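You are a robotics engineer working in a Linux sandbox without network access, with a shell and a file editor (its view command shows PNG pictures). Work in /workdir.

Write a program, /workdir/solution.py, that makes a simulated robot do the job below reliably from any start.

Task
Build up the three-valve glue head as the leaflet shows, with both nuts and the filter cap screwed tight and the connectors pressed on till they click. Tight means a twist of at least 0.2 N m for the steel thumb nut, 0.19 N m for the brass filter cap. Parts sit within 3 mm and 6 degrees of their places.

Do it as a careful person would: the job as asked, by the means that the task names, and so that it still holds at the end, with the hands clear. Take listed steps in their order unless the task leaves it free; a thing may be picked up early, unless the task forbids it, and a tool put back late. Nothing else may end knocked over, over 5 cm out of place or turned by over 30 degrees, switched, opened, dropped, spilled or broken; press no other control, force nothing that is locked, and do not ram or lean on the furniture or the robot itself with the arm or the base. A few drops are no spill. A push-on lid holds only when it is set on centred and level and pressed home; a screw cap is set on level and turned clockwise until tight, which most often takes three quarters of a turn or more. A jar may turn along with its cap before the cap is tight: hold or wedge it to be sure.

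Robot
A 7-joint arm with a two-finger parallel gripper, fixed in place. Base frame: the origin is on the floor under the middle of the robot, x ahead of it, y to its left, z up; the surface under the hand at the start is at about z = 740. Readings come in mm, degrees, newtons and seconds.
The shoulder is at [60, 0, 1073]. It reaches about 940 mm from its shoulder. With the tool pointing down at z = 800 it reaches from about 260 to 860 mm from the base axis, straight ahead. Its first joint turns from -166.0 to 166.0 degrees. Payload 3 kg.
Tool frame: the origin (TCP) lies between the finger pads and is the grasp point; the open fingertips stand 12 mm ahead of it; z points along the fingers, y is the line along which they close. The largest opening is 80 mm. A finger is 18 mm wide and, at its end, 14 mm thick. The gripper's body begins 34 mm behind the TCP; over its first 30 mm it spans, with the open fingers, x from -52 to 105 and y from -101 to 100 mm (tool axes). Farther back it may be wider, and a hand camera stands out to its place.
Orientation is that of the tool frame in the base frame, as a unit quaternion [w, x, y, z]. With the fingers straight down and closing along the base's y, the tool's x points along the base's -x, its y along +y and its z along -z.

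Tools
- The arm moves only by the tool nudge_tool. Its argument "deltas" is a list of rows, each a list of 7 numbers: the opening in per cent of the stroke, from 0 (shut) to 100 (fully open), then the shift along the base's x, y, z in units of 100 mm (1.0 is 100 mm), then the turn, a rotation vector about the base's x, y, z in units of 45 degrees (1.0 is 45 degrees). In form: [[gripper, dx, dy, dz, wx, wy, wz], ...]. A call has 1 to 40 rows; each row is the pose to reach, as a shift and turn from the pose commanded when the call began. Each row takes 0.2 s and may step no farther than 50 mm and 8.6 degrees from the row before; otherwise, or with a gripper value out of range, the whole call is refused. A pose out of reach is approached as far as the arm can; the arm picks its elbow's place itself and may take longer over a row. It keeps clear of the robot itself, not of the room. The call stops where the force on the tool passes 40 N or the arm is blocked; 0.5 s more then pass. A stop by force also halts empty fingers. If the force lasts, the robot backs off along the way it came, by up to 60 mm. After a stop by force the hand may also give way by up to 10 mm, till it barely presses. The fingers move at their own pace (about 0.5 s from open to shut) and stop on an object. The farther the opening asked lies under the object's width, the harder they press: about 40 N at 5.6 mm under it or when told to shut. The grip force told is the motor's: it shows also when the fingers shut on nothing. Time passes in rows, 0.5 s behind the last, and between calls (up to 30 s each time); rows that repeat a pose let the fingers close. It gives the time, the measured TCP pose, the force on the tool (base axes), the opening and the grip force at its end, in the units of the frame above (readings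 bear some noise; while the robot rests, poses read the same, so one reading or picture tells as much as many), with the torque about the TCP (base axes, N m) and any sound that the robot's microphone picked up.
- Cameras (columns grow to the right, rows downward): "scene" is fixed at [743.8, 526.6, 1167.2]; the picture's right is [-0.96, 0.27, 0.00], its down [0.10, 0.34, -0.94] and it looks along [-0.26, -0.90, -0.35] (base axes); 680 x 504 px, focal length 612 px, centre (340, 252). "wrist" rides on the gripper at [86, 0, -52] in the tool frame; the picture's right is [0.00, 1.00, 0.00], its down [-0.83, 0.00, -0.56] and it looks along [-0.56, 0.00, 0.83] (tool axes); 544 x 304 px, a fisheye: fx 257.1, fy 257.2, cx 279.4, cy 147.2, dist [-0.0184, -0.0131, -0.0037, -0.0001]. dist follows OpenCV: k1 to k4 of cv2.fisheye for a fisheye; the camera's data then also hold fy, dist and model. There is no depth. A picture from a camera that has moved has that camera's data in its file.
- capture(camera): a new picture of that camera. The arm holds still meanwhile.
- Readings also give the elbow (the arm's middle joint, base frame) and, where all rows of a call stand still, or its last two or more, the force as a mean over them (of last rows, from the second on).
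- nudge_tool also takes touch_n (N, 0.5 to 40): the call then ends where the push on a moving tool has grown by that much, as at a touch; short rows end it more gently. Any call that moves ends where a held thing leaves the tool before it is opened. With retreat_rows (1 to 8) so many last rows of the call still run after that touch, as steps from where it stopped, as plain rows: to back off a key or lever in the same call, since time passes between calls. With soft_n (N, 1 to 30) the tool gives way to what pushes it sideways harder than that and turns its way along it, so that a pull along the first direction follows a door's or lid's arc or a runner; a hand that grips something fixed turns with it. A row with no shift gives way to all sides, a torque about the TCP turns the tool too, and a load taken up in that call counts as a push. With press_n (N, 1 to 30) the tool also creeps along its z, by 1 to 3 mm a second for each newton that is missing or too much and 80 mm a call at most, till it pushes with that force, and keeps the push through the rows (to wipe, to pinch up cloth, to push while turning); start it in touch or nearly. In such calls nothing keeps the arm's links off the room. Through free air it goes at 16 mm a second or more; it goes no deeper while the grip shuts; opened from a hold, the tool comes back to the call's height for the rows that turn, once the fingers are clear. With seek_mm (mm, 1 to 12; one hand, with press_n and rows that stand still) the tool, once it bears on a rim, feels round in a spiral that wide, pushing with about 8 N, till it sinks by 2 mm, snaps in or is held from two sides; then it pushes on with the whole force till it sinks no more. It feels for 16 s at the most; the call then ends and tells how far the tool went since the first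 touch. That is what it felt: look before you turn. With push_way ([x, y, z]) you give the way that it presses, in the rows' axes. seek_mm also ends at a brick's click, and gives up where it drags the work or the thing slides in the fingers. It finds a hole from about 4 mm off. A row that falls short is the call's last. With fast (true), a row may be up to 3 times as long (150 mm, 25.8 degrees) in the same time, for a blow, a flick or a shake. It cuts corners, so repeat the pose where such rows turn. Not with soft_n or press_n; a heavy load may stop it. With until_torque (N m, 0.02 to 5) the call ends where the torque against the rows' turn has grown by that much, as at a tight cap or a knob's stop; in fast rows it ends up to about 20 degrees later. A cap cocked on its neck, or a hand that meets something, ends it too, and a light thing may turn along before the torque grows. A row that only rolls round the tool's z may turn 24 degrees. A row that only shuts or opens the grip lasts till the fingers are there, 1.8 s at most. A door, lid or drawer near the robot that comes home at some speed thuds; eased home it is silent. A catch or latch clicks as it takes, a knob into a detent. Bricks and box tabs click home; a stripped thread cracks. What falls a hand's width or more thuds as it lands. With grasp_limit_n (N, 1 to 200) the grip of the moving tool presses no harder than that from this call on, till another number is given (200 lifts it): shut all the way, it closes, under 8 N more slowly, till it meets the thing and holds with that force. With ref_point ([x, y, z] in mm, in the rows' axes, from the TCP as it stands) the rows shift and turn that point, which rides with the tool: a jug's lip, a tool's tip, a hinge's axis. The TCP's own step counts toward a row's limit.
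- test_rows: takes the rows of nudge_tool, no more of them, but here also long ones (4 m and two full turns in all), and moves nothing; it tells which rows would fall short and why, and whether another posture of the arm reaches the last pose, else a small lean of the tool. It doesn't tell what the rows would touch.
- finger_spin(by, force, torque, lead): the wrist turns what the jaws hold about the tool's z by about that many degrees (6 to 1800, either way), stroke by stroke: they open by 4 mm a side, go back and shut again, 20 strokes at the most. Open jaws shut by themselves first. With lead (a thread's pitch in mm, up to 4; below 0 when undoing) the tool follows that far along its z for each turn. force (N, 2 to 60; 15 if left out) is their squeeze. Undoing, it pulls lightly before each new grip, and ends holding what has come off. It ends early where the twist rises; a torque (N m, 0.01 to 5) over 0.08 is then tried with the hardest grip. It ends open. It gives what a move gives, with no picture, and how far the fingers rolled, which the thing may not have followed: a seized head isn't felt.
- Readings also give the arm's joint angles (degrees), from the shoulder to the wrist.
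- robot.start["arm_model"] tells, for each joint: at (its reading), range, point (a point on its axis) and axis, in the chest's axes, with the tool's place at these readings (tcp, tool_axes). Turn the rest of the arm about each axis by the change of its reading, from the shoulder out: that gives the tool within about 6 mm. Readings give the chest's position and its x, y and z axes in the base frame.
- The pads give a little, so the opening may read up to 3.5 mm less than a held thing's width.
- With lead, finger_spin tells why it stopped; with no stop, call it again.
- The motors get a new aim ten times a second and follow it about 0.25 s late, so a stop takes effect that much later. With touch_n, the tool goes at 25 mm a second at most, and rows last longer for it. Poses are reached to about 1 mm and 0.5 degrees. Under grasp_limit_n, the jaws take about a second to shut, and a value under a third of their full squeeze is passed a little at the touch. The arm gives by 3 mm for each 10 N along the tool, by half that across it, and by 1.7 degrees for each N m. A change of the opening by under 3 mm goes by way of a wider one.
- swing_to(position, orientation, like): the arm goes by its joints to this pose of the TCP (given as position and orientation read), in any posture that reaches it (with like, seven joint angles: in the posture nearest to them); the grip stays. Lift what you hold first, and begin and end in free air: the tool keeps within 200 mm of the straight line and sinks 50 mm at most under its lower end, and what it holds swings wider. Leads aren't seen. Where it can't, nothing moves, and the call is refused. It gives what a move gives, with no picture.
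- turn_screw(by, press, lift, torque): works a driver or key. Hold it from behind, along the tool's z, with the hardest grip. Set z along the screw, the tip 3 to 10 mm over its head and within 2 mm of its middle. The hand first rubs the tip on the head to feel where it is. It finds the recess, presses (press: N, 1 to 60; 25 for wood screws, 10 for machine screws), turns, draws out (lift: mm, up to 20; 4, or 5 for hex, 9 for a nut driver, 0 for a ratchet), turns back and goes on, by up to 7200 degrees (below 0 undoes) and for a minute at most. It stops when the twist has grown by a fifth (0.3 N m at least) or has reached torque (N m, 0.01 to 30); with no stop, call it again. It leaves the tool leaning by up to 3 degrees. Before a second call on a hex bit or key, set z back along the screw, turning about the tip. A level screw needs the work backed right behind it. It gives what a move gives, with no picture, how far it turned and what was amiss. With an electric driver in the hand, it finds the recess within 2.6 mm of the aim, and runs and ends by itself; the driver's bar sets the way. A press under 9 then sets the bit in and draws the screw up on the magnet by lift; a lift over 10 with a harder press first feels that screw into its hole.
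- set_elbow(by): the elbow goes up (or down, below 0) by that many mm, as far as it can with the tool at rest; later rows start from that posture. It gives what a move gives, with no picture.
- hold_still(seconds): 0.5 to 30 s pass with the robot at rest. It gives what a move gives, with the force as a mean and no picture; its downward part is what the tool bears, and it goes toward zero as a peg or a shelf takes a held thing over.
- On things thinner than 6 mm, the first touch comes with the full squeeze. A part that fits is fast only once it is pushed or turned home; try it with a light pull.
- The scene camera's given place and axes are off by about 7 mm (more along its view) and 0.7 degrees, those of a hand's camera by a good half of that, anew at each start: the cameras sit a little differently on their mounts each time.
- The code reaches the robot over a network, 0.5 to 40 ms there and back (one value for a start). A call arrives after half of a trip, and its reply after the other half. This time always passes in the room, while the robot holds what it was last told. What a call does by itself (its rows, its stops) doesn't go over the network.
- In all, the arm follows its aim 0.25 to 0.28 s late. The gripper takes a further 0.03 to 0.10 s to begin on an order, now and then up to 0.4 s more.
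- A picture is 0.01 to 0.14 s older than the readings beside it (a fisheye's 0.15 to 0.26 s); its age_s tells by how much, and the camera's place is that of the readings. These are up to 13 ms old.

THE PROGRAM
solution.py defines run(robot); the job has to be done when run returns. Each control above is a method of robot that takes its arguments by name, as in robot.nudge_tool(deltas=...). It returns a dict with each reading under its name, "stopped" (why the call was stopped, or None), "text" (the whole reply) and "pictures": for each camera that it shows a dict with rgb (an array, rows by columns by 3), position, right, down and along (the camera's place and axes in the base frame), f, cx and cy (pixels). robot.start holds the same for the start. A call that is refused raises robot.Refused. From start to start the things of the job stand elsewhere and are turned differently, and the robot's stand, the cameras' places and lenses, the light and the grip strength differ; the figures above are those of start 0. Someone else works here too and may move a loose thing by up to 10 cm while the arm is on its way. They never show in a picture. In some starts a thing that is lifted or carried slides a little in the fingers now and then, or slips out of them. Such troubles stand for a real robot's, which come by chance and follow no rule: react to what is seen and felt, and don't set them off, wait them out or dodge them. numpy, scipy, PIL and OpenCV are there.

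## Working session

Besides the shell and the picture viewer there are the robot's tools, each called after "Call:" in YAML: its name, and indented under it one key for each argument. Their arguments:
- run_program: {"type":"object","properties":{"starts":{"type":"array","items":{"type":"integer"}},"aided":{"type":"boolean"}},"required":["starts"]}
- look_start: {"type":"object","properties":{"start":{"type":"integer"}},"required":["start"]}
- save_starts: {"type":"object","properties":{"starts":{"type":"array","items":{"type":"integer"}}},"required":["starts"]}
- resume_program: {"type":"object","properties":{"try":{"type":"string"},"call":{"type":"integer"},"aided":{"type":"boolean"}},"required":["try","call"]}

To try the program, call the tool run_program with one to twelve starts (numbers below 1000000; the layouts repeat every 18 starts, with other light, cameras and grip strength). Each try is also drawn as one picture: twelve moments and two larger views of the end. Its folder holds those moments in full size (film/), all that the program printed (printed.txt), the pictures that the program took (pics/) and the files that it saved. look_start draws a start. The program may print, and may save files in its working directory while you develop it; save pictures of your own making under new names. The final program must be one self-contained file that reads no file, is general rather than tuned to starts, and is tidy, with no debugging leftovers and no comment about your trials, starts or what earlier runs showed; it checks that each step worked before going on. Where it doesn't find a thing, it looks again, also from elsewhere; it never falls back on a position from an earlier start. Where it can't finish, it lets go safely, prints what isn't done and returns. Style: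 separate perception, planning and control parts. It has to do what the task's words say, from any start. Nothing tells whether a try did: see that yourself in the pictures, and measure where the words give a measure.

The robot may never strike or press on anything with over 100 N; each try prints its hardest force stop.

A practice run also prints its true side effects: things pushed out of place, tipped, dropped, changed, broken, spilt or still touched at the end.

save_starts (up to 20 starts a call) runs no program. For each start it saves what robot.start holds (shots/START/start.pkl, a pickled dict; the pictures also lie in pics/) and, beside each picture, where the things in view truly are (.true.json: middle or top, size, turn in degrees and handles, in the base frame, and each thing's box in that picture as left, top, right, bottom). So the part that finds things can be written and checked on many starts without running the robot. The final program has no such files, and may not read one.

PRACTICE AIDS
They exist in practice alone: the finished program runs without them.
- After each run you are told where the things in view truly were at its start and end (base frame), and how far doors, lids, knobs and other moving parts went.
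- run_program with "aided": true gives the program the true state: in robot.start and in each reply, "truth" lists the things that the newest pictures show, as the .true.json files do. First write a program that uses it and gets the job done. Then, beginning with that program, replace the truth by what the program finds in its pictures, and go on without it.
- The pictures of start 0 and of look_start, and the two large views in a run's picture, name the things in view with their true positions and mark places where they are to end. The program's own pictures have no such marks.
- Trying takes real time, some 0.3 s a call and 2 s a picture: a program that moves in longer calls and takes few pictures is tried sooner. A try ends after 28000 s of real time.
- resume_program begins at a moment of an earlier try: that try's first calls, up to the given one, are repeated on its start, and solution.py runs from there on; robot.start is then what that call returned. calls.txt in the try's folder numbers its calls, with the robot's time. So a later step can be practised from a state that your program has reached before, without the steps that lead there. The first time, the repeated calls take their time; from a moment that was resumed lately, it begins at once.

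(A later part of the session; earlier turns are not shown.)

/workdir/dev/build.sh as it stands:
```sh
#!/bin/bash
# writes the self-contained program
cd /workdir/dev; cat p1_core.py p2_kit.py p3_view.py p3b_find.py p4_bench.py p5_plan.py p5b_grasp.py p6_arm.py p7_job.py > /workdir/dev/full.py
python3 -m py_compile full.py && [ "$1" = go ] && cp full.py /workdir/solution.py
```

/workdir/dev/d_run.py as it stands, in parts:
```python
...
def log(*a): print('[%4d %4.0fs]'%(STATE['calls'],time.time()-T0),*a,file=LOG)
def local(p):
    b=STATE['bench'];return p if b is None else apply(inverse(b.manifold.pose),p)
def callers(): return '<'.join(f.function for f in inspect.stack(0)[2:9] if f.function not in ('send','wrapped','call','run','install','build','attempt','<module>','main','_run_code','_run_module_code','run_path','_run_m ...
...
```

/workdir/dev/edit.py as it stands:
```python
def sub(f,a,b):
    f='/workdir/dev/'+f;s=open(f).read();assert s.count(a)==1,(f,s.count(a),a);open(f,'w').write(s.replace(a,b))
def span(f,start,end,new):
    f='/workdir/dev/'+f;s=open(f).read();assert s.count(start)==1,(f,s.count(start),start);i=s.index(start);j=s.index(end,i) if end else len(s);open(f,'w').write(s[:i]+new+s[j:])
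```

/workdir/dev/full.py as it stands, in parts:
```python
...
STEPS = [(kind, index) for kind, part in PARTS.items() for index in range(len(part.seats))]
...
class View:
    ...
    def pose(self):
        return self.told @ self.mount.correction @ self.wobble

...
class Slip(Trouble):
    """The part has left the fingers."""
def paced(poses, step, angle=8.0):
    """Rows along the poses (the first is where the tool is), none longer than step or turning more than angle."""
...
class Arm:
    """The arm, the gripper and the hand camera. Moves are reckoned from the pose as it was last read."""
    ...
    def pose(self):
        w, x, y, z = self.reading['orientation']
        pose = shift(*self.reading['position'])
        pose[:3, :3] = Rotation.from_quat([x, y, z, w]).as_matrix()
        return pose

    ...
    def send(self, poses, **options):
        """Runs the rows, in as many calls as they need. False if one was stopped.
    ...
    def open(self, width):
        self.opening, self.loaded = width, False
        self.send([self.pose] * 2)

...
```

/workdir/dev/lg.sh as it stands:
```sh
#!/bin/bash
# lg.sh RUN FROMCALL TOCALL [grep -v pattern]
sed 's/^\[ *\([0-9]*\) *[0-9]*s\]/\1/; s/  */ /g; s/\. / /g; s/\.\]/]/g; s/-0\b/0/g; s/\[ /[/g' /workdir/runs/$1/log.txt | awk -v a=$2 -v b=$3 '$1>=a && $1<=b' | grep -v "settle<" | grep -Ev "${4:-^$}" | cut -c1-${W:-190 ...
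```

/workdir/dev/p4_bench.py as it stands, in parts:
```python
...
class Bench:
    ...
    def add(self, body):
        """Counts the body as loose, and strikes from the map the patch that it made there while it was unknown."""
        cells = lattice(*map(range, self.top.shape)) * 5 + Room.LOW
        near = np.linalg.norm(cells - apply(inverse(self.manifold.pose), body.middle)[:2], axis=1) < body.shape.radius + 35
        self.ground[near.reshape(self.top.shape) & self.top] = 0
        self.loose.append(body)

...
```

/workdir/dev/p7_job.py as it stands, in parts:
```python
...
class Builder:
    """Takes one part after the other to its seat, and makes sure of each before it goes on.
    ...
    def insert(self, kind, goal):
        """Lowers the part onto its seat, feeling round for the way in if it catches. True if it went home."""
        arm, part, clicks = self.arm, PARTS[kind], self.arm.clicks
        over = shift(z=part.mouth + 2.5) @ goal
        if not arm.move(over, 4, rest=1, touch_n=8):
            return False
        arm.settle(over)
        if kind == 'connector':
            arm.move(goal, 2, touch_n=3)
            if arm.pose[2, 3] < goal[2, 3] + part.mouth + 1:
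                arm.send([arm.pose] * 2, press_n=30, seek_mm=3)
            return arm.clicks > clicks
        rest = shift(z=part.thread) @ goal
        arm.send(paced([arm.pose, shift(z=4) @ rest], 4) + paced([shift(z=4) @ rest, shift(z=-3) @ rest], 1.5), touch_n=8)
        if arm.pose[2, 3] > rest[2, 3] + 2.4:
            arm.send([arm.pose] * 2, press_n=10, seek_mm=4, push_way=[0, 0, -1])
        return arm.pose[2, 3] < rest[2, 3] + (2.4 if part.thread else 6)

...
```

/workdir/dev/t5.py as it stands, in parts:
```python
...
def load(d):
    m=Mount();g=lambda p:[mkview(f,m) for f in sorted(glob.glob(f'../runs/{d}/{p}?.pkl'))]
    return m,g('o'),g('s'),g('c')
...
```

```bash
cd /workdir/dev; n=$(grep "does not go" ../runs/032_start47/log.txt | sed 's/^\[ *\([0-9]*\).*/\1/'); W=200 ./lg.sh 032_start47 $((n-14)) $((n+22)) "raise_elbow|follow"; n=$(grep "not sit" ../runs/032_start47/log.txt | sed 's/^\[ *\([0-9]*\).*/\1/');  W=200 ./lg.sh 032_start47 $((n-36)) $((n)) "raise_elbow|follow"
```

```text
441 view v074 seat
441 slide bar None truth-seen [0.1 -1.7 0.6] tilt 0 dyaw 0
442 move<insert<seat n5 p[1.5 0.3 143 ] q3 7 q7 -98 F[-1 0 -1] Tz 0.02 w 23.6 g 34 t 634 {'touch_n': 8} 
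449 insert<seat n11 p[0.5 0 140.7] q3 6 q7 -97 F[1 0 1] Tz 0.01 w 23.6 g 34 t 640 {'touch_n': 8} stopped in row 3: force changed by as much as was asked
450 insert<seat n2 p[0.5 0.2 127.8] q3 6 q7 -96 F[0 1 5] Tz 0.00 w 23.6 g 34 t 644 {'press_n': 10, 'seek_mm': 4, 'push_way': [0, 0, -1]} the tool went since the first touch: [0.0, 1.1, -13.0] / stoppe
451 move<unload<seat n4 p[0.7 0 128.7] q3 6 q7 -96 F[0 0 -1] Tz 0.02 w 23.6 g 34 t 645 
452 move<seat n6 p[0.5 0.1 156.6] q3 7 q7 -97 F[1 0 -1] Tz 0.00 w 23.6 g 34 t 647 
452 TROUBLE bar 0 it does not go onto its seat
452 CHECKPOINT bar 0
455 view v075 seat
455 slide bar None truth-seen [0 -2 0.1] tilt 0 dyaw 0
456 move<insert<seat n4 p[0.3 -1.2 141.3] q3 7 q7 -97 F[0 0 -1] Tz 0.02 w 23.6 g 34 t 651 {'touch_n': 8} 
461 insert<seat n11 p[0.6 0.3 127.8] q3 7 q7 -97 F[-1 -1 1] Tz 0.02 w 23.6 g 34 t 656 {'touch_n': 8} stopped in row 7: force changed by as much as was asked
462 insert<seat n2 p[-1.3 0.7 117.8] q3 7 q7 -97 F[0 0 5] Tz 0.01 w 23.6 g 34 t 660 {'press_n': 10, 'seek_mm': 4, 'push_way': [0, 0, -1]} the tool went since the first touch: [0.3, 0.9, -10.0] / stopp
463 move<unload<let_go<seat n4 p[-1.4 0.6 119.2] q3 7 q7 -97 F[0 0 -1] Tz 0.02 w 23.6 g 34 t 661 
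464 open<let_go<seat n2 p[-1.4 0.6 119.3] q3 7 q7 -97 F[0 0 0] Tz 0.01 w 31.9 g 0 t 662 
465 move<rise<let_go<seat n5 p[0.9 0.9 169.9] q3 7 q7 -98 F[1 0 0] Tz 0.02 w 31.9 g 0 t 663 
466 view v076 inspect<seat
466 refit on_seat<inspect<seat bar share 0.85 [0.3 0.6 0.1 0.4 0.2 0.2] truth-seen [1.4 0.7 0.2] tilt 0 dyaw 0
466 CHECKPOINT nut 0
466 PLAN nut at [378 219 8] tilt 0: roll -172 lean 35 cant 0 op 42 c 58 -> roll -96 lean 35 cant 0 op 42 c 221 TABLE
470 open<take n2 p[376.1 215.9 65.7] q3 6 q7 -156 F[0 0 0] Tz 0.01 w 41.7 g 0 t 678 
471 view v077 take
471 confirm take nut [378 219 8] True 0.93(0.84) 
472 approach<take n6 p[377.1 215.5 20.1] q3 7 q7 -158 F[0 0 0] Tz 0.01 w 41.7 g 0 t 681 {'touch_n': 8} 
473 move<approach<take n3 p[376.1 216.4 17.3] q3 7 q7 -158 F[0 0 -1] Tz 0.00 w 41.7 g 0 t 682 {'touch_n': 8} 
474 squeeze<take n2 p[376.2 216.3 17 ] q3 7 q7 -158 F[0 0 0] Tz 0.01 w 25.6 g 34 t 683 {'grasp_limit_n': 35.0} 
275 view v048 seat
275 slide tube None truth-seen [0.7 0.5 0.2] tilt 0 dyaw 0
276 move<insert<seat n5 p[65.1 0.1 132.4] q3 -2 q7 -57 F[0 0 -1] Tz 0.01 w 18.0 g 34 t 399 {'touch_n': 8} 
277 insert<seat n13 p[65.3 0.5 97.4] q3 -2 q7 -57 F[0 1 1] Tz 0.02 w 18.0 g 34 t 402 {'touch_n': 8} stopped in row 13: force changed by as much as was asked
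278 unload<let_go<seat n3 p[65.3 0.5 97.4] q3 -2 q7 -57 F[0 0 0] Tz 0.01 w 18.0 g 34 t 403 
279 open<let_go<seat n2 p[64.3 0.1 97.3] q3 -2 q7 -57 F[0 0 0] Tz 0.03 w 27.2 g 0 t 404 
280 move<rise<let_go<seat n5 p[65.4 0.2 146.6] q3 -2 q7 -57 F[-1 0 -1] Tz 0.01 w 27.2 g 0 t 406 
281 view v049 inspect<seat
281 refit on_seat<inspect<seat tube share 0.70 [0.7 0 0.4 0.2 0.1 0 ] truth-seen [0.9 0.1 -1 ] tilt 0 dyaw 0
281 CHECKPOINT coil 0
281 PLAN coil at [264 -229 17] tilt 0: roll -140 lean 0 cant 0 op 50 c 3 -> roll -92 lean 0 cant 0 op 42 c 1 seat
284 open<take n2 p[262.8 -215.9 83.3] q3 -3 q7 -141 F[0 0 0] Tz 0.02 w 50.3 g 0 t 411 
285 view v050 take
285 confirm take coil [264 -230 17] True 0.73(0.71) 0.24(0.48) 0.22(0.47) 0.47(0.72) truth-seen [1.5 0.6 0.1] tilt 0 dyaw 0
286 approach<take n6 p[263.3 -216.6 36.2] q3 -2 q7 -141 F[0 0 0] Tz 0.05 w 50.3 g 0 t 414 {'touch_n': 8} 
287 move<approach<take n3 p[263.4 -217.9 31.5] q3 -2 q7 -142 F[0 -1 -1] Tz 0.08 w 50.3 g 0 t 415 {'touch_n': 8} 
289 squeeze<take n2 p[263.4 -216.8 32.7] q3 -2 q7 -141 F[0 0 0] Tz 0.00 w 33.8 g 34 t 417 {'grasp_limit_n': 35.0} 
290 move<rise<lift n3 p[264 -216.3 42.4] q3 -2 q7 -141 F[0 0 -3] Tz 0.03 w 33.8 g 33 t 418 {'touch_n': 15} 
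294 view v051 seat
294 slide coil None truth-seen [0.2 0.4 -1.9] tilt 1 dyaw 5
295 move<insert<seat n4 p[-64.7 0.1 139.6] q3 12 q7 -89 F[-1 0 -1] Tz 0.05 w 33.5 g 33 t 428 {'touch_n': 8} 
296 insert<seat n14 p[-64.5 0.3 104.7] q3 11 q7 -88 F[-1 0 1] Tz 0.02 w 33.5 g 33 t 431 {'touch_n': 8} stopped in row 13: force changed by as much as was asked
297 unload<let_go<seat n3 p[-64.5 0.2 104.7] q3 11 q7 -88 F[0 0 0] Tz 0.04 w 33.5 g 34 t 432 
298 open<let_go<seat n2 p[-64.5 0.2 104.7] q3 11 q7 -88 F[0 0 0] Tz 0.03 w 42.5 g 0 t 433 
299 move<rise<let_go<seat n5 p[-62.5 0.1 154 ] q3 12 q7 -90 F[-1 0 0] Tz 0.01 w 42.5 g 0 t 435 
300 view v052 inspect<seat
300 refit on_seat<inspect<seat coil share 0.77 [0.6 0.5 0.4 0.4 0.3 3 ] truth-seen [0.5 0.3 0.3] tilt 0 dyaw 1
303 view v053 view<circle<inspect<seat
306 view v054 view<circle<inspect<seat
309 view v055 view<circle<inspect<seat
309 refit on_seat<inspect<seat coil share 0.76 [0.5 0.3 0.2 0 0.1 3.3] truth-seen [0.5 0.2 0.2] tilt 0 dyaw 1
309 TROUBLE coil 0 it does not sit right
309 CHECKPOINT coil 0
309 PLAN coil at [-65 -13 87] tilt 0: roll -96 lean 0 cant 0 op 50 c 2 -> roll -92 lean 0 cant 0 op 42 c 0 seat
```

```bash
cd /workdir/dev; cat > e4.py <<'E'
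from edit import *
sub('p7_job.py','''        if arm.pose[2, 3] > rest[2, 3] + 2.4:
            arm.send([arm.pose] * 2, press_n=10, seek_mm=4, push_way=[0, 0, -1])
        return''','''        caught = np.inf
        while rest[2, 3] + 2.4 < arm.pose[2, 3] < caught - 4:
            caught = arm.pose[2, 3]
            arm.send([arm.pose] * 2, press_n=10, seek_mm=4, push_way=[0, 0, -1])
        return''')
E
python3 e4.py
cat > d_drop.py <<'E'
# practice only: the wrapper opens the fingers over the assembly, to rehearse the recovery
exec(open('/workdir/dev/d_run.py').read())
CFG=json.load(open('/workdir/dev/drop.json'))
DROP={'done':set(),'rng':None,'fails':0}
_follow=Arm.follow
def follow(self,legs):
    B=STATE.get('builder')
    if B and self.loaded and len(legs)>1 and 'seat' in callers():
        if DROP['rng'] is None:
            DROP['rng']=np.random.default_rng(int(abs(self.robot.start['pictures']['wrist']['rgb'].astype(int).sum()))+CFG['seed'])
            DROP['first']=int(DROP['rng'].choice(CFG['first']));log('DROPS from',DROP['first'])
        rng=DROP['rng'];step=len(B.bench.fitted)
        if step>=DROP['first'] and step not in DROP['done'] and STEPS[step][0]==B.handler.held:
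            DROP['done'].add(step)
            if rng.random()<CFG['p']:
                rows=paced(legs[0],15)+paced(legs[1],12)
                L=[local(r[:3,3]) for r in rows]
                near=[k for k,p in enumerate(L) if abs(p[1])<CFG['y'] and -110<p[0]<170 and k>0]
                if near:
                    k=int(rng.choice(near));self.send(rows[:k+1]+[rows[k]]*2)
                    self.loaded=False;self.open(self.width+12);self.opening=0;self.send([self.pose]*4)
                    log('DROP',B.handler.held,np.round(L[k]));DROP['fails']=0
                    raise Slip('let go on purpose')
    return _follow(self,legs)
Arm.follow=follow
_install=Builder.attempt
def attempt(self,kind,index):
    try: return _install(self,kind,index)
    except Trouble as e:
        if 'none is in sight' in str(e) or 'cannot get round' in str(e):
            DROP['fails']+=1
            if DROP['fails']>=CFG['fails']: raise RuntimeError('rehearsal ended')
        raise
Builder.attempt=attempt
E
echo '{"seed":0,"first":[0,3,3,6,9,12,13,15,18],"p":1.0,"y":30,"fails":1}' > drop.json
echo "exec(open('/workdir/dev/d_drop.py').read())" > ../solution.py; ./build.sh
```

```text
(no output)
```

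Call:
run_program:
  starts: [36,37,41,43,46,48,49,50]
  aided: true

```text
start 36: the program ran to its end; ended at 1505 s after 1045 calls; force stops 0; side effects: none; picture: runs/033_start36/film.png
truly, at the start (base frame, mm): small blue seal middle [692.0, -70.0, 744.0], turned 132.0 degrees; plunger needle middle [780.0, -203.0, 769.0], turned -127.0 degrees; core tube middle [529.0, -101.0, 766.0], turned 118.0 degrees; black valve coil middle [258.0, -564.0, 757.0], turned 138.0 degrees; small blue seal middle [612.0, -310.0, 744.0], turned -180.0 degrees; plunger needle middle [752.0, -239.0, 769.0], turned -127.0 degrees; core tube middle [684.0, -208.0, 766.0], turned 31.0 degrees; black valve coil middle [283.0, -696.0, 757.0], turned 52.0 degrees; small blue seal middle [742.0, -37.0, 744.0], turned 156.0 degrees; plunger needle middle [725.0, -274.0, 769.0], turned -127.0 degrees; core tube middle [422.0, -202.0, 766.0], turned -174.0 degrees; black valve coil middle [100.0, -513.0, 757.0], turned 112.0 degrees; red clamp bar middle [615.0, -411.0, 745.0], turned -141.0 degrees; short filter screen middle [409.0, -290.0, 763.0], turned -26.0 degrees; grey connector middle [443.0, -589.0, 752.0], turned 120.0 degrees; grey connector middle [207.0, -543.0, 752.0], turned -24.0 degrees
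truly, at the end (base frame, mm): small blue seal middle [542.0, -293.0, 800.0], turned 126.0 degrees; black valve coil middle [532.0, -284.0, 827.0], turned -135.0 degrees; core tube middle [542.0, -292.0, 829.0], turned 13.0 degrees; black valve coil middle [441.0, -375.0, 827.0], turned -135.0 degrees; black valve coil middle [488.0, -328.0, 827.0], turned -137.0 degrees; red clamp bar middle [496.0, -338.0, 849.0], turned -135.0 degrees; short filter screen middle [412.0, -402.0, 819.0], turned -26.0 degrees; grey connector middle [425.0, -359.0, 832.0], turned -135.0 degrees; grey connector middle [516.0, -267.0, 832.0], turned -134.0 degrees; grey connector middle [472.0, -311.0, 832.0], turned -135.0 degrees; steel thumb nut middle [473.0, -361.0, 861.0], turned 132.0 degrees; steel thumb nut middle [519.0, -315.0, 861.0], turned -12.0 degrees; brass filter cap middle [283.0, -315.0, 761.0], turned 110.0 degrees
plunger needle 3: the part slipped out of the fingers
valve coil 1: it has slid in the fingers
connector 2: let go on purpose
connector 2: the part slipped out of the fingers
connector 2: the part slipped out of the fingers
connector 3: let go on purpose
connector 3: it has slid in the fingers
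filter screen: let go on purpose
Giving up: rehearsal ended.
Not fitted: filter screen, filter cap.

start 37: the program ran to its end; ended at 2699 s after 1909 calls; force stops 0; side effects: gh yoke was dropped, not set down; gh tube0 was dropped, not set down; gh coil0 was dropped, not set down; gh coil2 was dropped, not set down; picture: runs/033_start37/film.png
truly, at the start (base frame, mm): small blue seal middle [437.0, 780.0, 744.0], turned -89.0 degrees; plunger needle middle [234.0, 684.0, 769.0], turned -58.0 degrees; core tube middle [131.0, 685.0, 766.0], turned 10.0 degrees; black valve coil middle [632.0, 245.0, 757.0], turned 62.0 degrees; small blue seal middle [290.0, 842.0, 744.0], turned -139.0 degrees; plunger needle middle [258.0, 646.0, 769.0], turned -58.0 degrees; core tube middle [545.0, 598.0, 766.0], turned -58.0 degrees; black valve coil middle [615.0, 483.0, 757.0], turned 1.0 degrees; small blue seal middle [360.0, 362.0, 744.0], turned 174.0 degrees; plunger needle middle [282.0, 608.0, 769.0], turned -58.0 degrees; core tube middle [406.0, 697.0, 766.0], turned 86.0 degrees; black valve coil middle [545.0, 122.0, 757.0], turned -103.0 degrees; red clamp bar middle [453.0, 357.0, 745.0], turned 135.0 degrees; short filter screen middle [711.0, 384.0, 763.0], turned 9.0 degrees; grey connector middle [407.0, 272.0, 752.0], turned 72.0 degrees; grey connector middle [552.0, 446.0, 752.0], turned -178.0 degrees
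truly, at the end (base frame, mm): black valve coil middle [481.0, 405.0, 827.0], turned -45.0 degrees; core tube middle [399.0, 507.0, 829.0], turned -45.0 degrees; black valve coil middle [390.0, 497.0, 827.0], turned -45.0 degrees; small blue seal middle [398.0, 507.0, 800.0], turned -178.0 degrees; black valve coil middle [436.0, 452.0, 827.0], turned -44.0 degrees; red clamp bar middle [444.0, 461.0, 849.0], turned 135.0 degrees; grey connector middle [374.0, 481.0, 832.0], turned -45.0 degrees; grey connector middle [465.0, 389.0, 832.0], turned -45.0 degrees; grey connector middle [420.0, 435.0, 832.0], turned -43.0 degrees; steel thumb nut middle [467.0, 438.0, 861.0], turned -42.0 degrees; steel thumb nut middle [421.0, 484.0, 861.0], turned 51.0 degrees; brass filter cap middle [537.0, 368.0, 817.0], turned -66.0 degrees; leaflet middle [699.0, 636.0, 873.0], turned -45.0 degrees
plunger needle 1: let go on purpose
plunger needle 2: let go on purpose
plunger needle 3: let go on purpose
core tube 1: let go on purpose
core tube 2: let go on purpose
core tube 3: let go on purpose
valve coil 1: let go on purpose
valve coil 2: let go on purpose
valve coil 3: let go on purpose
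valve coil 3: it does not sit right
clamp bar: let go on purpose
thumb nut 1: let go on purpose
thumb nut 2: let go on purpose
connector 1: it has slid in the fingers
filter screen: let go on purpose
filter screen: it has slid in the fingers
filter cap: let go on purpose
The glue head is built up.

start 41: the program ran to its end; ended at 897 s after 634 calls; force stops 0; side effects: none; picture: runs/033_start41/film.png
truly, at the start (base frame, mm): small blue seal middle [716.0, 348.0, 744.0], turned -144.0 degrees; plunger needle middle [551.0, 320.0, 769.0], turned -127.0 degrees; core tube middle [490.0, 155.0, 766.0], turned -81.0 degrees; black valve coil middle [673.0, -132.0, 757.0], turned -28.0 degrees; small blue seal middle [491.0, -12.0, 744.0], turned 91.0 degrees; plunger needle middle [523.0, 285.0, 769.0], turned -127.0 degrees; core tube middle [724.0, 476.0, 766.0], turned -41.0 degrees; black valve coil middle [547.0, -196.0, 757.0], turned -31.0 degrees; small blue seal middle [727.0, -31.0, 744.0], turned 149.0 degrees; plunger needle middle [496.0, 249.0, 769.0], turned -127.0 degrees; core tube middle [512.0, 455.0, 766.0], turned -160.0 degrees; black valve coil middle [462.0, -102.0, 757.0], turned -85.0 degrees; red clamp bar middle [704.0, 207.0, 745.0], turned -34.0 degrees; short filter screen middle [758.0, -228.0, 763.0], turned 179.0 degrees; grey connector middle [676.0, -48.0, 752.0], turned -166.0 degrees; grey connector middle [429.0, 55.0, 752.0], turned 85.0 degrees
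truly, at the end (base frame, mm): small blue seal middle [590.0, 177.0, 800.0], turned -138.0 degrees; core tube middle [590.0, 111.0, 829.0], turned -90.0 degrees; black valve coil middle [576.0, 111.0, 827.0], turned -90.0 degrees; small blue seal middle [590.0, 46.0, 800.0], turned -25.0 degrees; core tube middle [590.0, 46.0, 829.0], turned -45.0 degrees; black valve coil middle [577.0, 46.0, 827.0], turned -90.0 degrees; small blue seal middle [590.0, 112.0, 800.0], turned 158.0 degrees; core tube middle [589.0, 177.0, 829.0], turned 175.0 degrees; black valve coil middle [576.0, 177.0, 827.0], turned -91.0 degrees; red clamp bar middle [589.0, 112.0, 849.0], turned -90.0 degrees; short filter screen middle [758.0, -228.0, 763.0], turned 179.0 degrees; grey connector middle [676.0, -48.0, 752.0], turned -166.0 degrees; grey connector middle [393.0, 64.0, 752.0], turned 71.0 degrees; grey connector middle [824.0, -225.0, 752.0], turned 131.0 degrees; steel thumb nut middle [421.0, 57.0, 753.0], turned -14.0 degrees; steel thumb nut middle [590.0, 145.0, 861.0], turned 75.0 degrees
thumb nut 1: let go on purpose
thumb nut 2: let go on purpose
Giving up: rehearsal ended.
Not fitted: thumb nut 2, connector 1, connector 2, connector 3, filter screen, filter cap.

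start 43: the program ran to its end; ended at 622 s after 450 calls; force stops 0; side effects: none; picture: runs/033_start43/film.png
truly, at the start (base frame, mm): small blue seal middle [503.0, 70.0, 744.0], turned 107.0 degrees; plunger needle middle [563.0, 399.0, 769.0], turned -67.0 degrees; core tube middle [765.0, 407.0, 766.0], turned -110.0 degrees; black valve coil middle [470.0, -88.0, 757.0], turned -121.0 degrees; small blue seal middle [704.0, 112.0, 744.0], turned -47.0 degrees; plunger needle middle [580.0, 357.0, 769.0], turned -67.0 degrees; core tube middle [417.0, 107.0, 766.0], turned -2.0 degrees; black valve coil middle [605.0, -371.0, 757.0], turned -57.0 degrees; small blue seal middle [488.0, 265.0, 744.0], turned 15.0 degrees; plunger needle middle [598.0, 316.0, 769.0], turned -67.0 degrees; core tube middle [604.0, 496.0, 766.0], turned 147.0 degrees; black valve coil middle [723.0, -25.0, 757.0], turned 162.0 degrees; red clamp bar middle [449.0, 5.0, 745.0], turned -10.0 degrees; short filter screen middle [653.0, 134.0, 763.0], turned -171.0 degrees; grey connector middle [644.0, -115.0, 752.0], turned -91.0 degrees; grey connector middle [679.0, -256.0, 752.0], turned 133.0 degrees
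truly, at the end (base frame, mm): small blue seal middle [590.0, 47.0, 800.0], turned -126.0 degrees; core tube middle [590.0, 47.0, 829.0], turned -104.0 degrees; black valve coil middle [578.0, 177.0, 827.0], turned -90.0 degrees; small blue seal middle [591.0, 113.0, 800.0], turned -57.0 degrees; core tube middle [590.0, 113.0, 829.0], turned -5.0 degrees; black valve coil middle [577.0, 47.0, 827.0], turned -91.0 degrees; small blue seal middle [590.0, 177.0, 800.0], turned 16.0 degrees; core tube middle [591.0, 177.0, 829.0], turned 120.0 degrees; black valve coil middle [578.0, 112.0, 827.0], turned -86.0 degrees; red clamp bar middle [513.0, 94.0, 752.0], turned 91.0 degrees; short filter screen middle [653.0, 134.0, 763.0], turned -171.0 degrees; grey connector middle [644.0, -115.0, 752.0], turned -91.0 degrees; grey connector middle [679.0, -256.0, 752.0], turned 133.0 degrees; grey connector middle [705.0, -174.0, 752.0], turned 113.0 degrees; steel thumb nut middle [786.0, -315.0, 747.0], turned -85.0 degrees; steel thumb nut middle [402.0, -301.0, 747.0], turned -11.0 degrees
plunger needle 2: it has slid in the fingers
plunger needle 3: the part slipped out of the fingers
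clamp bar: let go on purpose
Giving up: rehearsal ended.
Not fitted: clamp bar, thumb nut 1, thumb nut 2, connector 1, connector 2, connector 3, filter screen, filter cap.

start 46: the program ran to its end; ended at 1306 s after 950 calls; force stops 0; side effects: none; picture: runs/033_start46/film.png
truly, at the start (base frame, mm): small blue seal middle [466.0, 154.0, 744.0], turned 49.0 degrees; plunger needle middle [696.0, 226.0, 769.0], turned -95.0 degrees; core tube middle [797.0, 316.0, 766.0], turned 46.0 degrees; black valve coil middle [541.0, -225.0, 757.0], turned -18.0 degrees; small blue seal middle [572.0, 297.0, 744.0], turned 174.0 degrees; plunger needle middle [693.0, 181.0, 769.0], turned -95.0 degrees; core tube middle [671.0, 6.0, 766.0], turned -164.0 degrees; black valve coil middle [647.0, -434.0, 757.0], turned 98.0 degrees; small blue seal middle [753.0, 114.0, 744.0], turned -44.0 degrees; plunger needle middle [689.0, 136.0, 769.0], turned -95.0 degrees; core tube middle [481.0, 415.0, 766.0], turned -11.0 degrees; black valve coil middle [884.0, -259.0, 757.0], turned -165.0 degrees; red clamp bar middle [713.0, -150.0, 745.0], turned 117.0 degrees; short filter screen middle [517.0, -8.0, 763.0], turned 144.0 degrees; grey connector middle [604.0, -294.0, 752.0], turned 166.0 degrees; grey connector middle [742.0, 7.0, 752.0], turned 158.0 degrees
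truly, at the end (base frame, mm): small blue seal middle [590.0, -52.0, 800.0], turned -130.0 degrees; plunger needle middle [591.0, 77.0, 811.0], turned -99.0 degrees; core tube middle [797.0, 316.0, 766.0], turned 46.0 degrees; black valve coil middle [541.0, -225.0, 757.0], turned -18.0 degrees; small blue seal middle [590.0, 76.0, 800.0], turned 169.0 degrees; plunger needle middle [411.0, -477.0, 746.0], turned -60.0 degrees; core tube middle [675.0, 8.0, 766.0], turned -159.0 degrees; black valve coil middle [647.0, -434.0, 757.0], turned 98.0 degrees; small blue seal middle [590.0, 12.0, 800.0], turned -14.0 degrees; plunger needle middle [590.0, 11.0, 811.0], turned -84.0 degrees; core tube middle [481.0, 415.0, 766.0], turned -11.0 degrees; black valve coil middle [884.0, -259.0, 757.0], turned -165.0 degrees; red clamp bar middle [713.0, -150.0, 745.0], turned 117.0 degrees; short filter screen middle [517.0, -8.0, 763.0], turned 144.0 degrees; grey connector middle [604.0, -294.0, 752.0], turned 166.0 degrees; grey connector middle [742.0, 7.0, 752.0], turned 158.0 degrees
plunger needle 1: let go on purpose
plunger needle 2: let go on purpose
plunger needle 3: let go on purpose
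Giving up: plunger needle 3 could not be fitted.
Not fitted: plunger needle 3, core tube 1, core tube 2, core tube 3, valve coil 1, valve coil 2, valve coil 3, clamp bar, thumb nut 1, thumb nut 2, connector 1, connector 2, connector 3, filter screen, filter cap.

start 48: the program ran to its end; ended at 1513 s after 1071 calls; force stops 0; side effects: none; picture: runs/033_start48/film.png
truly, at the start (base frame, mm): small blue seal middle [785.0, -258.0, 744.0], turned -169.0 degrees; plunger needle middle [709.0, -128.0, 769.0], turned -98.0 degrees; core tube middle [728.0, -37.0, 766.0], turned -30.0 degrees; black valve coil middle [495.0, -434.0, 757.0], turned 108.0 degrees; small blue seal middle [544.0, -155.0, 744.0], turned -10.0 degrees; plunger needle middle [703.0, -173.0, 769.0], turned -98.0 degrees; core tube middle [494.0, -88.0, 766.0], turned -66.0 degrees; black valve coil middle [313.0, -634.0, 757.0], turned -87.0 degrees; small blue seal middle [842.0, -355.0, 744.0], turned -96.0 degrees; plunger needle middle [697.0, -217.0, 769.0], turned -98.0 degrees; core tube middle [423.0, -171.0, 766.0], turned -118.0 degrees; black valve coil middle [201.0, -535.0, 757.0], turned -14.0 degrees; red clamp bar middle [639.0, -393.0, 745.0], turned -127.0 degrees; short filter screen middle [583.0, -498.0, 763.0], turned 127.0 degrees; grey connector middle [411.0, -582.0, 752.0], turned -76.0 degrees; grey connector middle [351.0, -751.0, 752.0], turned 172.0 degrees
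truly, at the end (base frame, mm): black valve coil middle [442.0, -376.0, 827.0], turned -135.0 degrees; small blue seal middle [542.0, -292.0, 800.0], turned -15.0 degrees; black valve coil middle [533.0, -282.0, 827.0], turned -135.0 degrees; black valve coil middle [486.0, -329.0, 827.0], turned -134.0 degrees; red clamp bar middle [497.0, -338.0, 849.0], turned -135.0 degrees; grey connector middle [517.0, -266.0, 832.0], turned -135.0 degrees; grey connector middle [426.0, -359.0, 832.0], turned -136.0 degrees; grey connector middle [470.0, -313.0, 832.0], turned -135.0 degrees; steel thumb nut middle [473.0, -361.0, 861.0], turned 27.0 degrees; steel thumb nut middle [519.0, -315.0, 861.0], turned -24.0 degrees; brass filter cap middle [403.0, -431.0, 817.0], turned 85.0 degrees; leaflet middle [700.0, -585.0, 873.0], turned -133.0 degrees
core tube 1: the part slipped out of the fingers
valve coil 2: it does not sit right
filter screen: let go on purpose
filter cap: let go on purpose
The glue head is built up.

start 49: the program ran to its end; ended at 2900 s after 1795 calls; force stops 1, the hardest at 45 N; side effects: none; picture: runs/033_start49/film.png
truly, at the start (base frame, mm): small blue seal middle [542.0, 322.0, 744.0], turned 63.0 degrees; plunger needle middle [722.0, 401.0, 769.0], turned -87.0 degrees; core tube middle [642.0, 35.0, 766.0], turned 9.0 degrees; black valve coil middle [779.0, -245.0, 757.0], turned -140.0 degrees; small blue seal middle [509.0, 441.0, 744.0], turned 112.0 degrees; plunger needle middle [724.0, 356.0, 769.0], turned -87.0 degrees; core tube middle [457.0, 166.0, 766.0], turned 10.0 degrees; black valve coil middle [475.0, 46.0, 757.0], turned 1.0 degrees; small blue seal middle [514.0, 195.0,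 744.0], turned 145.0 degrees; plunger needle middle [726.0, 311.0, 769.0], turned -87.0 degrees; core tube middle [669.0, 305.0, 766.0], turned 91.0 degrees; black valve coil middle [613.0, -141.0, 757.0], turned -132.0 degrees; red clamp bar middle [714.0, 106.0, 745.0], turned 87.0 degrees; short filter screen middle [667.0, -253.0, 763.0], turned 95.0 degrees; grey connector middle [645.0, -306.0, 752.0], turned -17.0 degrees; grey connector middle [534.0, -218.0, 752.0], turned -106.0 degrees
truly, at the end (base frame, mm): small blue seal middle [590.0, 112.0, 800.0], turned 32.0 degrees; core tube middle [589.0, 47.0, 829.0], turned -29.0 degrees; black valve coil middle [542.0, 366.0, 757.0], turned 92.0 degrees; small blue seal middle [590.0, 177.0, 800.0], turned 93.0 degrees; core tube middle [589.0, 177.0, 829.0], turned 4.0 degrees; black valve coil middle [577.0, 109.0, 827.0], turned -76.0 degrees; small blue seal middle [589.0, 47.0, 800.0], turned -97.0 degrees; core tube middle [590.0, 112.0, 829.0], turned -47.0 degrees; black valve coil middle [576.0, 176.0, 827.0], turned -90.0 degrees; red clamp bar middle [714.0, 106.0, 745.0], turned 86.0 degrees; short filter screen middle [667.0, -253.0, 763.0], turned 95.0 degrees; grey connector middle [645.0, -306.0, 752.0], turned -17.0 degrees; grey connector middle [534.0, -218.0, 752.0], turned -106.0 degrees; grey connector middle [614.0, -240.0, 752.0], turned 172.0 degrees; steel thumb nut middle [406.0, 7.0, 747.0], turned 1.0 degrees; steel thumb nut middle [479.0, -137.0, 747.0], turned -120.0 degrees
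plunger needle 1: let go on purpose
plunger needle 2: let go on purpose
plunger needle 3: let go on purpose
core tube 1: let go on purpose
core tube 2: let go on purpose
core tube 3: let go on purpose
valve coil 1: let go on purpose
valve coil 2: let go on purpose
valve coil 2: the fingers met something on their way down
valve coil 2: the fingers met something on their way down
valve coil 2: the fingers met something on their way down
valve coil 2: it is not to be seen where it was
valve coil 2: the fingers met something on their way down
valve coil 2: the fingers met something on their way down
valve coil 2: the fingers met something on their way down
valve coil 2: the fingers met something on their way down
valve coil 2: the fingers met something on their way down
valve coil 2: the fingers met something on their way down
valve coil 2: the fingers met something on their way down
valve coil 2: the fingers met something on their way down
valve coil 2: the fingers met something on their way down
valve coil 2: the fingers met something on their way down
valve coil 2: the fingers met something on their way down
valve coil 2: it does not go onto its seat
valve coil 2: it does not go onto its seat
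Giving up: valve coil 2 could not be fitted.
Not fitted: valve coil 2, valve coil 3, clamp bar, thumb nut 1, thumb nut 2, connector 1, connector 2, connector 3, filter screen, filter cap.

start 50: the program ran to its end; ended at 1059 s after 679 calls; force stops 0; side effects: gh needle0 on the floor; picture: runs/033_start50/film.png
truly, at the start (base frame, mm): small blue seal middle [397.0, 129.0, 744.0], turned 140.0 degrees; plunger needle middle [636.0, 279.0, 769.0], turned -110.0 degrees; core tube middle [679.0, 374.0, 766.0], turned -65.0 degrees; black valve coil middle [443.0, -283.0, 757.0], turned -82.0 degrees; small blue seal middle [458.0, 215.0, 744.0], turned 9.0 degrees; plunger needle middle [621.0, 237.0, 769.0], turned -110.0 degrees; core tube middle [710.0, 129.0, 766.0], turned -41.0 degrees; black valve coil middle [649.0, -452.0, 757.0], turned -176.0 degrees; small blue seal middle [462.0, -45.0, 744.0], turned 99.0 degrees; plunger needle middle [606.0, 194.0, 769.0], turned -110.0 degrees; core tube middle [710.0, 280.0, 766.0], turned 161.0 degrees; black valve coil middle [397.0, -141.0, 757.0], turned -35.0 degrees; red clamp bar middle [716.0, -28.0, 745.0], turned -86.0 degrees; short filter screen middle [804.0, -305.0, 763.0], turned -134.0 degrees; grey connector middle [513.0, -91.0, 752.0], turned -14.0 degrees; grey connector middle [721.0, -270.0, 752.0], turned 124.0 degrees
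truly, at the end (base frame, mm): small blue seal middle [591.0, -53.0, 800.0], turned -1.0 degrees; core tube middle [679.0, 374.0, 766.0], turned -65.0 degrees; black valve coil middle [443.0, -283.0, 757.0], turned -82.0 degrees; small blue seal middle [590.0, 77.0, 800.0], turned 9.0 degrees; plunger needle middle [590.0, 12.0, 811.0], turned 151.0 degrees; core tube middle [713.0, 130.0, 766.0], turned -44.0 degrees; black valve coil middle [649.0, -452.0, 757.0], turned -176.0 degrees; small blue seal middle [590.0, 12.0, 800.0], turned 109.0 degrees; plunger needle middle [590.0, 77.0, 811.0], turned -114.0 degrees; core tube middle [710.0, 280.0, 766.0], turned 161.0 degrees; black valve coil middle [397.0, -141.0, 757.0], turned -35.0 degrees; red clamp bar middle [716.0, -28.0, 745.0], turned -86.0 degrees; short filter screen middle [804.0, -305.0, 763.0], turned -134.0 degrees; grey connector middle [513.0, -91.0, 752.0], turned -14.0 degrees; grey connector middle [721.0, -270.0, 752.0], turned 124.0 degrees; grey connector middle [623.0, -324.0, 752.0], turned 104.0 degrees
plunger needle 1: let go on purpose
plunger needle 2: it is not to be seen where it was
plunger needle 2: let go on purpose
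plunger needle 2: the fingers met something on their way down
plunger needle 2: it has slid in the fingers
plunger needle 3: let go on purpose
Giving up: rehearsal ended.
Not fitted: plunger needle 3, core tube 1, core tube 2, core tube 3, valve coil 1, valve coil 2, valve coil 3, clamp bar, thumb nut 1, thumb nut 2, connector 1, connector 2, connector 3, filter screen, filter cap.
```

```bash
cd /workdir/dev; W=150 ./lg.sh 033_start37 0 3000 | grep -E "DROP|PLAN|on_seat<seek|TROUBLE" | grep -v "let go on purpose" | sed 's/cant 0 //g; s/op [0-9]* //g' | cut -c1-120
```

```text
49 PLAN bar at [80 -68 5] tilt 0: roll 79 lean 40 c 159 -> roll -105 lean 40 c 224 TABLE
76 PLAN seal at [10 -130 4] tilt 0: roll -50 lean 10 c 11 -> roll -74 lean 10 c 6 seat
87 DROPS from 3
98 PLAN seal at [-231 220 4] tilt 0: roll -166 lean 30 c 57 -> roll -93 lean 30 c 218 TABLE
129 PLAN seal at [-306 -193 4] tilt 0: roll -43 lean 0 c 2 -> roll -45 lean 0 c 54 seat
153 PLAN seal at [-378 160 4] tilt 0: roll -175 lean 35 c 55 -> roll 44 lean 35 c 27 seat
176 PLAN plunger at [-219 -10 29] tilt 0: roll -47 lean 0 c 0 -> roll -49 lean 0 c 0 seat
190 DROP plunger [-87 -1 122]
201 refit on_seat<seek plunger share 0.38 [0.1 0 -1.1 0.5 0.1 0 ] (no truth near)
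211 PLAN plunger at [-306 10 29] tilt 0: roll -47 lean 0 c 0 -> roll -49 lean 0 c 0 seat
238 PLAN plunger at [-263 0 29] tilt 0: roll -44 lean 0 c 0 -> roll -55 lean 0 c 0 seat
251 DROP plunger [-71 0 178]
262 PLAN plunger at [-90 108 6] tilt 90: roll -80 lean 40 c 68 -> roll -175 lean 50 c 77 seat
368 PLAN plunger at [-199 96 6] tilt 90: roll -91 lean 40 c 90 -> roll -93 lean 40 c 374 TABLE
396 PLAN plunger at [-312 -201 6] tilt 90: roll 86 lean 35 c 35 -> roll -122 lean 55 c 40 seat
410 DROP plunger [47 -9 156]
421 refit on_seat<seek plunger share 0.38 [0 0 -1.1 1.1 0.2 0 ] (no truth near)
430 PLAN plunger at [32 -154 6] tilt 90: roll -16 lean 0 c 6 -> roll -45 lean 0 c 350 TABLE
458 PLAN plunger at [-177 -178 6] tilt 90: roll -47 lean 35 c 34 -> roll -122 lean 55 c 36 seat
485 PLAN tube at [-380 -63 26] tilt 0: roll -46 lean 0 c 0 -> roll -44 lean 0 c 0 seat
498 DROP tube [-88 -4 140]
509 refit on_seat<seek tube share 0.30 [0.8 0 -3 0.2 -2.3 0 ] (no truth near)
518 PLAN tube at [-26 168 26] tilt 0: roll -24 lean 0 c 1 -> roll -29 lean 0 c 0 seat
543 PLAN tube at [-194 140 26] tilt 0: roll -46 lean 0 c 3 -> roll -45 lean 0 c 0 seat
557 DROP tube [-39 28 169]
568 PLAN tube at [-30 76 11] tilt 96: roll -178 lean 26 c 31 -> roll -86 lean 55 c 278 TABLE
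595 PLAN tube at [-416 -197 26] tilt 0: roll -45 lean 0 c 0 -> roll -45 lean 0 c 0 seat
625 PLAN tube at [-142 -110 11] tilt 97: roll 0 lean 22 cant 5 c 48 -> roll -82 lean 55 c 293 TABLE
655 PLAN tube at [-297 -158 26] tilt 0: roll -46 lean 0 c 0 -> roll -46 lean 0 c 0 seat
668 DROP tube [43 -10 169]
681 refit on_seat<seek tube share 0.30 [0.5 0.6 -3 1.3 -1.4 0 ] (no truth near)
718 PLAN tube at [-57 -259 11] tilt 97: roll 15 lean 42 c 28 -> roll -122 lean 55 c 38 seat
745 PLAN coil at [311 -169 17] tilt 0: roll -64 lean 0 c 1 -> roll -79 lean 0 c 0 seat
758 DROP coil [-32 -14 168]
769 refit on_seat<seek coil share 0.21 [-1.1 0.3 -1.9 0.5 1.6 0.4] (no truth near)
778 PLAN coil at [105 136 17] tilt 0: roll -140 lean 0 c 3 -> roll -79 lean 0 c 2 seat
804 PLAN coil at [286 -21 17] tilt 0: roll -38 lean 0 c 0 -> roll 95 lean 0 c 10 seat
819 DROP coil [128 -12 131]
855 PLAN coil at [-87 -167 17] tilt 90: roll -37 lean 0 c 1 -> roll -44 lean 0 c 350 TABLE
881 PLAN coil at [-350 -215 17] tilt 90: roll -42 lean 55 c 34 -> roll -72 lean 35 c 224 TABLE
912 PLAN coil at [-395 -207 17] tilt 0: roll -72 lean 0 c 1 -> roll -85 lean 0 c 0 seat
933 PLAN coil at [13 -211 17] tilt 180: roll -56 lean 25 c 31 -> roll -84 lean 55 c 414 TABLE
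944 TROUBLE coil 2 the hand cannot get there
945 TROUBLE coil 2 the hand cannot get there
946 TROUBLE coil 2 the hand cannot get there
947 TROUBLE coil 2 the hand cannot get there
966 PLAN coil at [-122 -195 30] tilt 90: roll 97 lean 55 c 35 -> roll -80 lean 35 c 234 TABLE
1002 PLAN coil at [-271 -191 17] tilt 0: roll 9 lean 0 c 2 -> roll 89 lean 0 c 7 seat
1018 DROP coil [34 -17 168]
1030 refit on_seat<seek coil share 0.18 [0.3 0.3 -1.4 -1 0.3 1.5] (no truth near)
1039 PLAN coil at [-53 -154 17] tilt 90: roll -32 lean 0 c 2 -> roll -82 lean 0 c 351 TABLE
1067 PLAN coil at [-298 -153 17] tilt 90: roll 97 lean 55 c 48 -> roll -91 lean 35 c 28 seat
1098 TROUBLE coil 2 it does not sit right
1098 PLAN coil at [66 -11 88] tilt 0: roll -91 lean 0 c 2 -> roll -91 lean 0 c 0 seat
1122 PLAN bar at [549 -206 5] tilt 0: roll 69 lean 0 c 4 -> roll -85 lean 0 c 5 seat
1136 DROP bar [1 0 155]
1147 refit on_seat<seek bar share 0.27 [0.3 0 0.2 0 0.2 0 ] (no truth near)
1156 PLAN bar at [-18 61 5] tilt 0: roll -71 lean 40 c 113 -> roll -78 lean 40 c 25 seat
1183 PLAN nut at [23 117 8] tilt 0: roll -42 lean 0 c 0 -> roll -157 lean 0 c 0 seat
1199 DROP nut [-33 0 159]
1210 refit on_seat<seek nut share 0.87 [0.1 0 6.9 0.6 0 0 ] 
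1210 PLAN nut at [-32 0 129] tilt 1: roll -42 lean 1 c 2 -> roll -157 lean 0 c 0 seat
1356 PLAN nut at [-33 106 8] tilt 0: roll -138 lean 0 c 3 -> roll -158 lean 0 c 0 seat
1369 DROP nut [33 0 158]
1380 refit on_seat<seek nut share 0.83 [0.1 0 6.8 0.3 0.1 0 ] 
1380 PLAN nut at [32 0 129] tilt 0: roll -43 lean 0 c 1 -> roll -158 lean 0 c 0 seat
1517 PLAN connector at [136 -162 12] tilt 0: roll -108 lean 0 c 4 -> roll 12 lean 0 c 8 seat
1531 TROUBLE connector 0 it has slid in the fingers
1542 PLAN connector at [156 -234 12] tilt 0: roll 86 lean 0 c 13 -> roll 6 lean 0 c 6 seat
1569 PLAN connector at [87 66 12] tilt 0: roll 30 lean 35 c 116 -> roll -101 lean 35 c 221 TABLE
1597 PLAN connector at [324 -61 12] tilt 0: roll -2 lean 0 c 1 -> roll -1 lean 0 c 4 seat
1621 PLAN filter at [243 134 23] tilt 0: roll -45 lean 0 c 0 -> roll -42 lean 0 c 0 seat
1636 DROP filter [147 18 117]
1647 refit on_seat<seek filter share 0.22 [0 0.1 2.5 0.6 0.1 0 ] (no truth near)
1656 PLAN filter at [164 134 10] tilt 90: roll -120 lean 5 c 9 -> roll -57 lean 5 c 353 TABLE
1682 PLAN filter at [303 -133 10] tilt 90: roll -58 lean 35 c 50 -> roll -83 lean 55 c 35 seat
1694 TROUBLE filter 0 it has slid in the fingers
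1714 PLAN filter at [322 -67 23] tilt 0: roll -47 lean 0 c 0 -> roll -47 lean 0 c 0 seat
1741 PLAN cap at [314 173 21] tilt 0: roll -9 lean 10 c 11 -> roll -33 lean 10 c 206 TABLE
1767 PLAN cap at [390 -90 21] tilt 0: roll -44 lean 0 c 0 -> roll -152 lean 0 c 1 seat
1780 DROP cap [132 0 141]
1791 refit on_seat<seek cap share 0.75 [0.2 0.1 4.8 0.4 0 0 ] 
1791 PLAN cap at [132 0 82] tilt 0: roll -42 lean 0 c 1 -> roll -152 lean 0 c 1 seat
```

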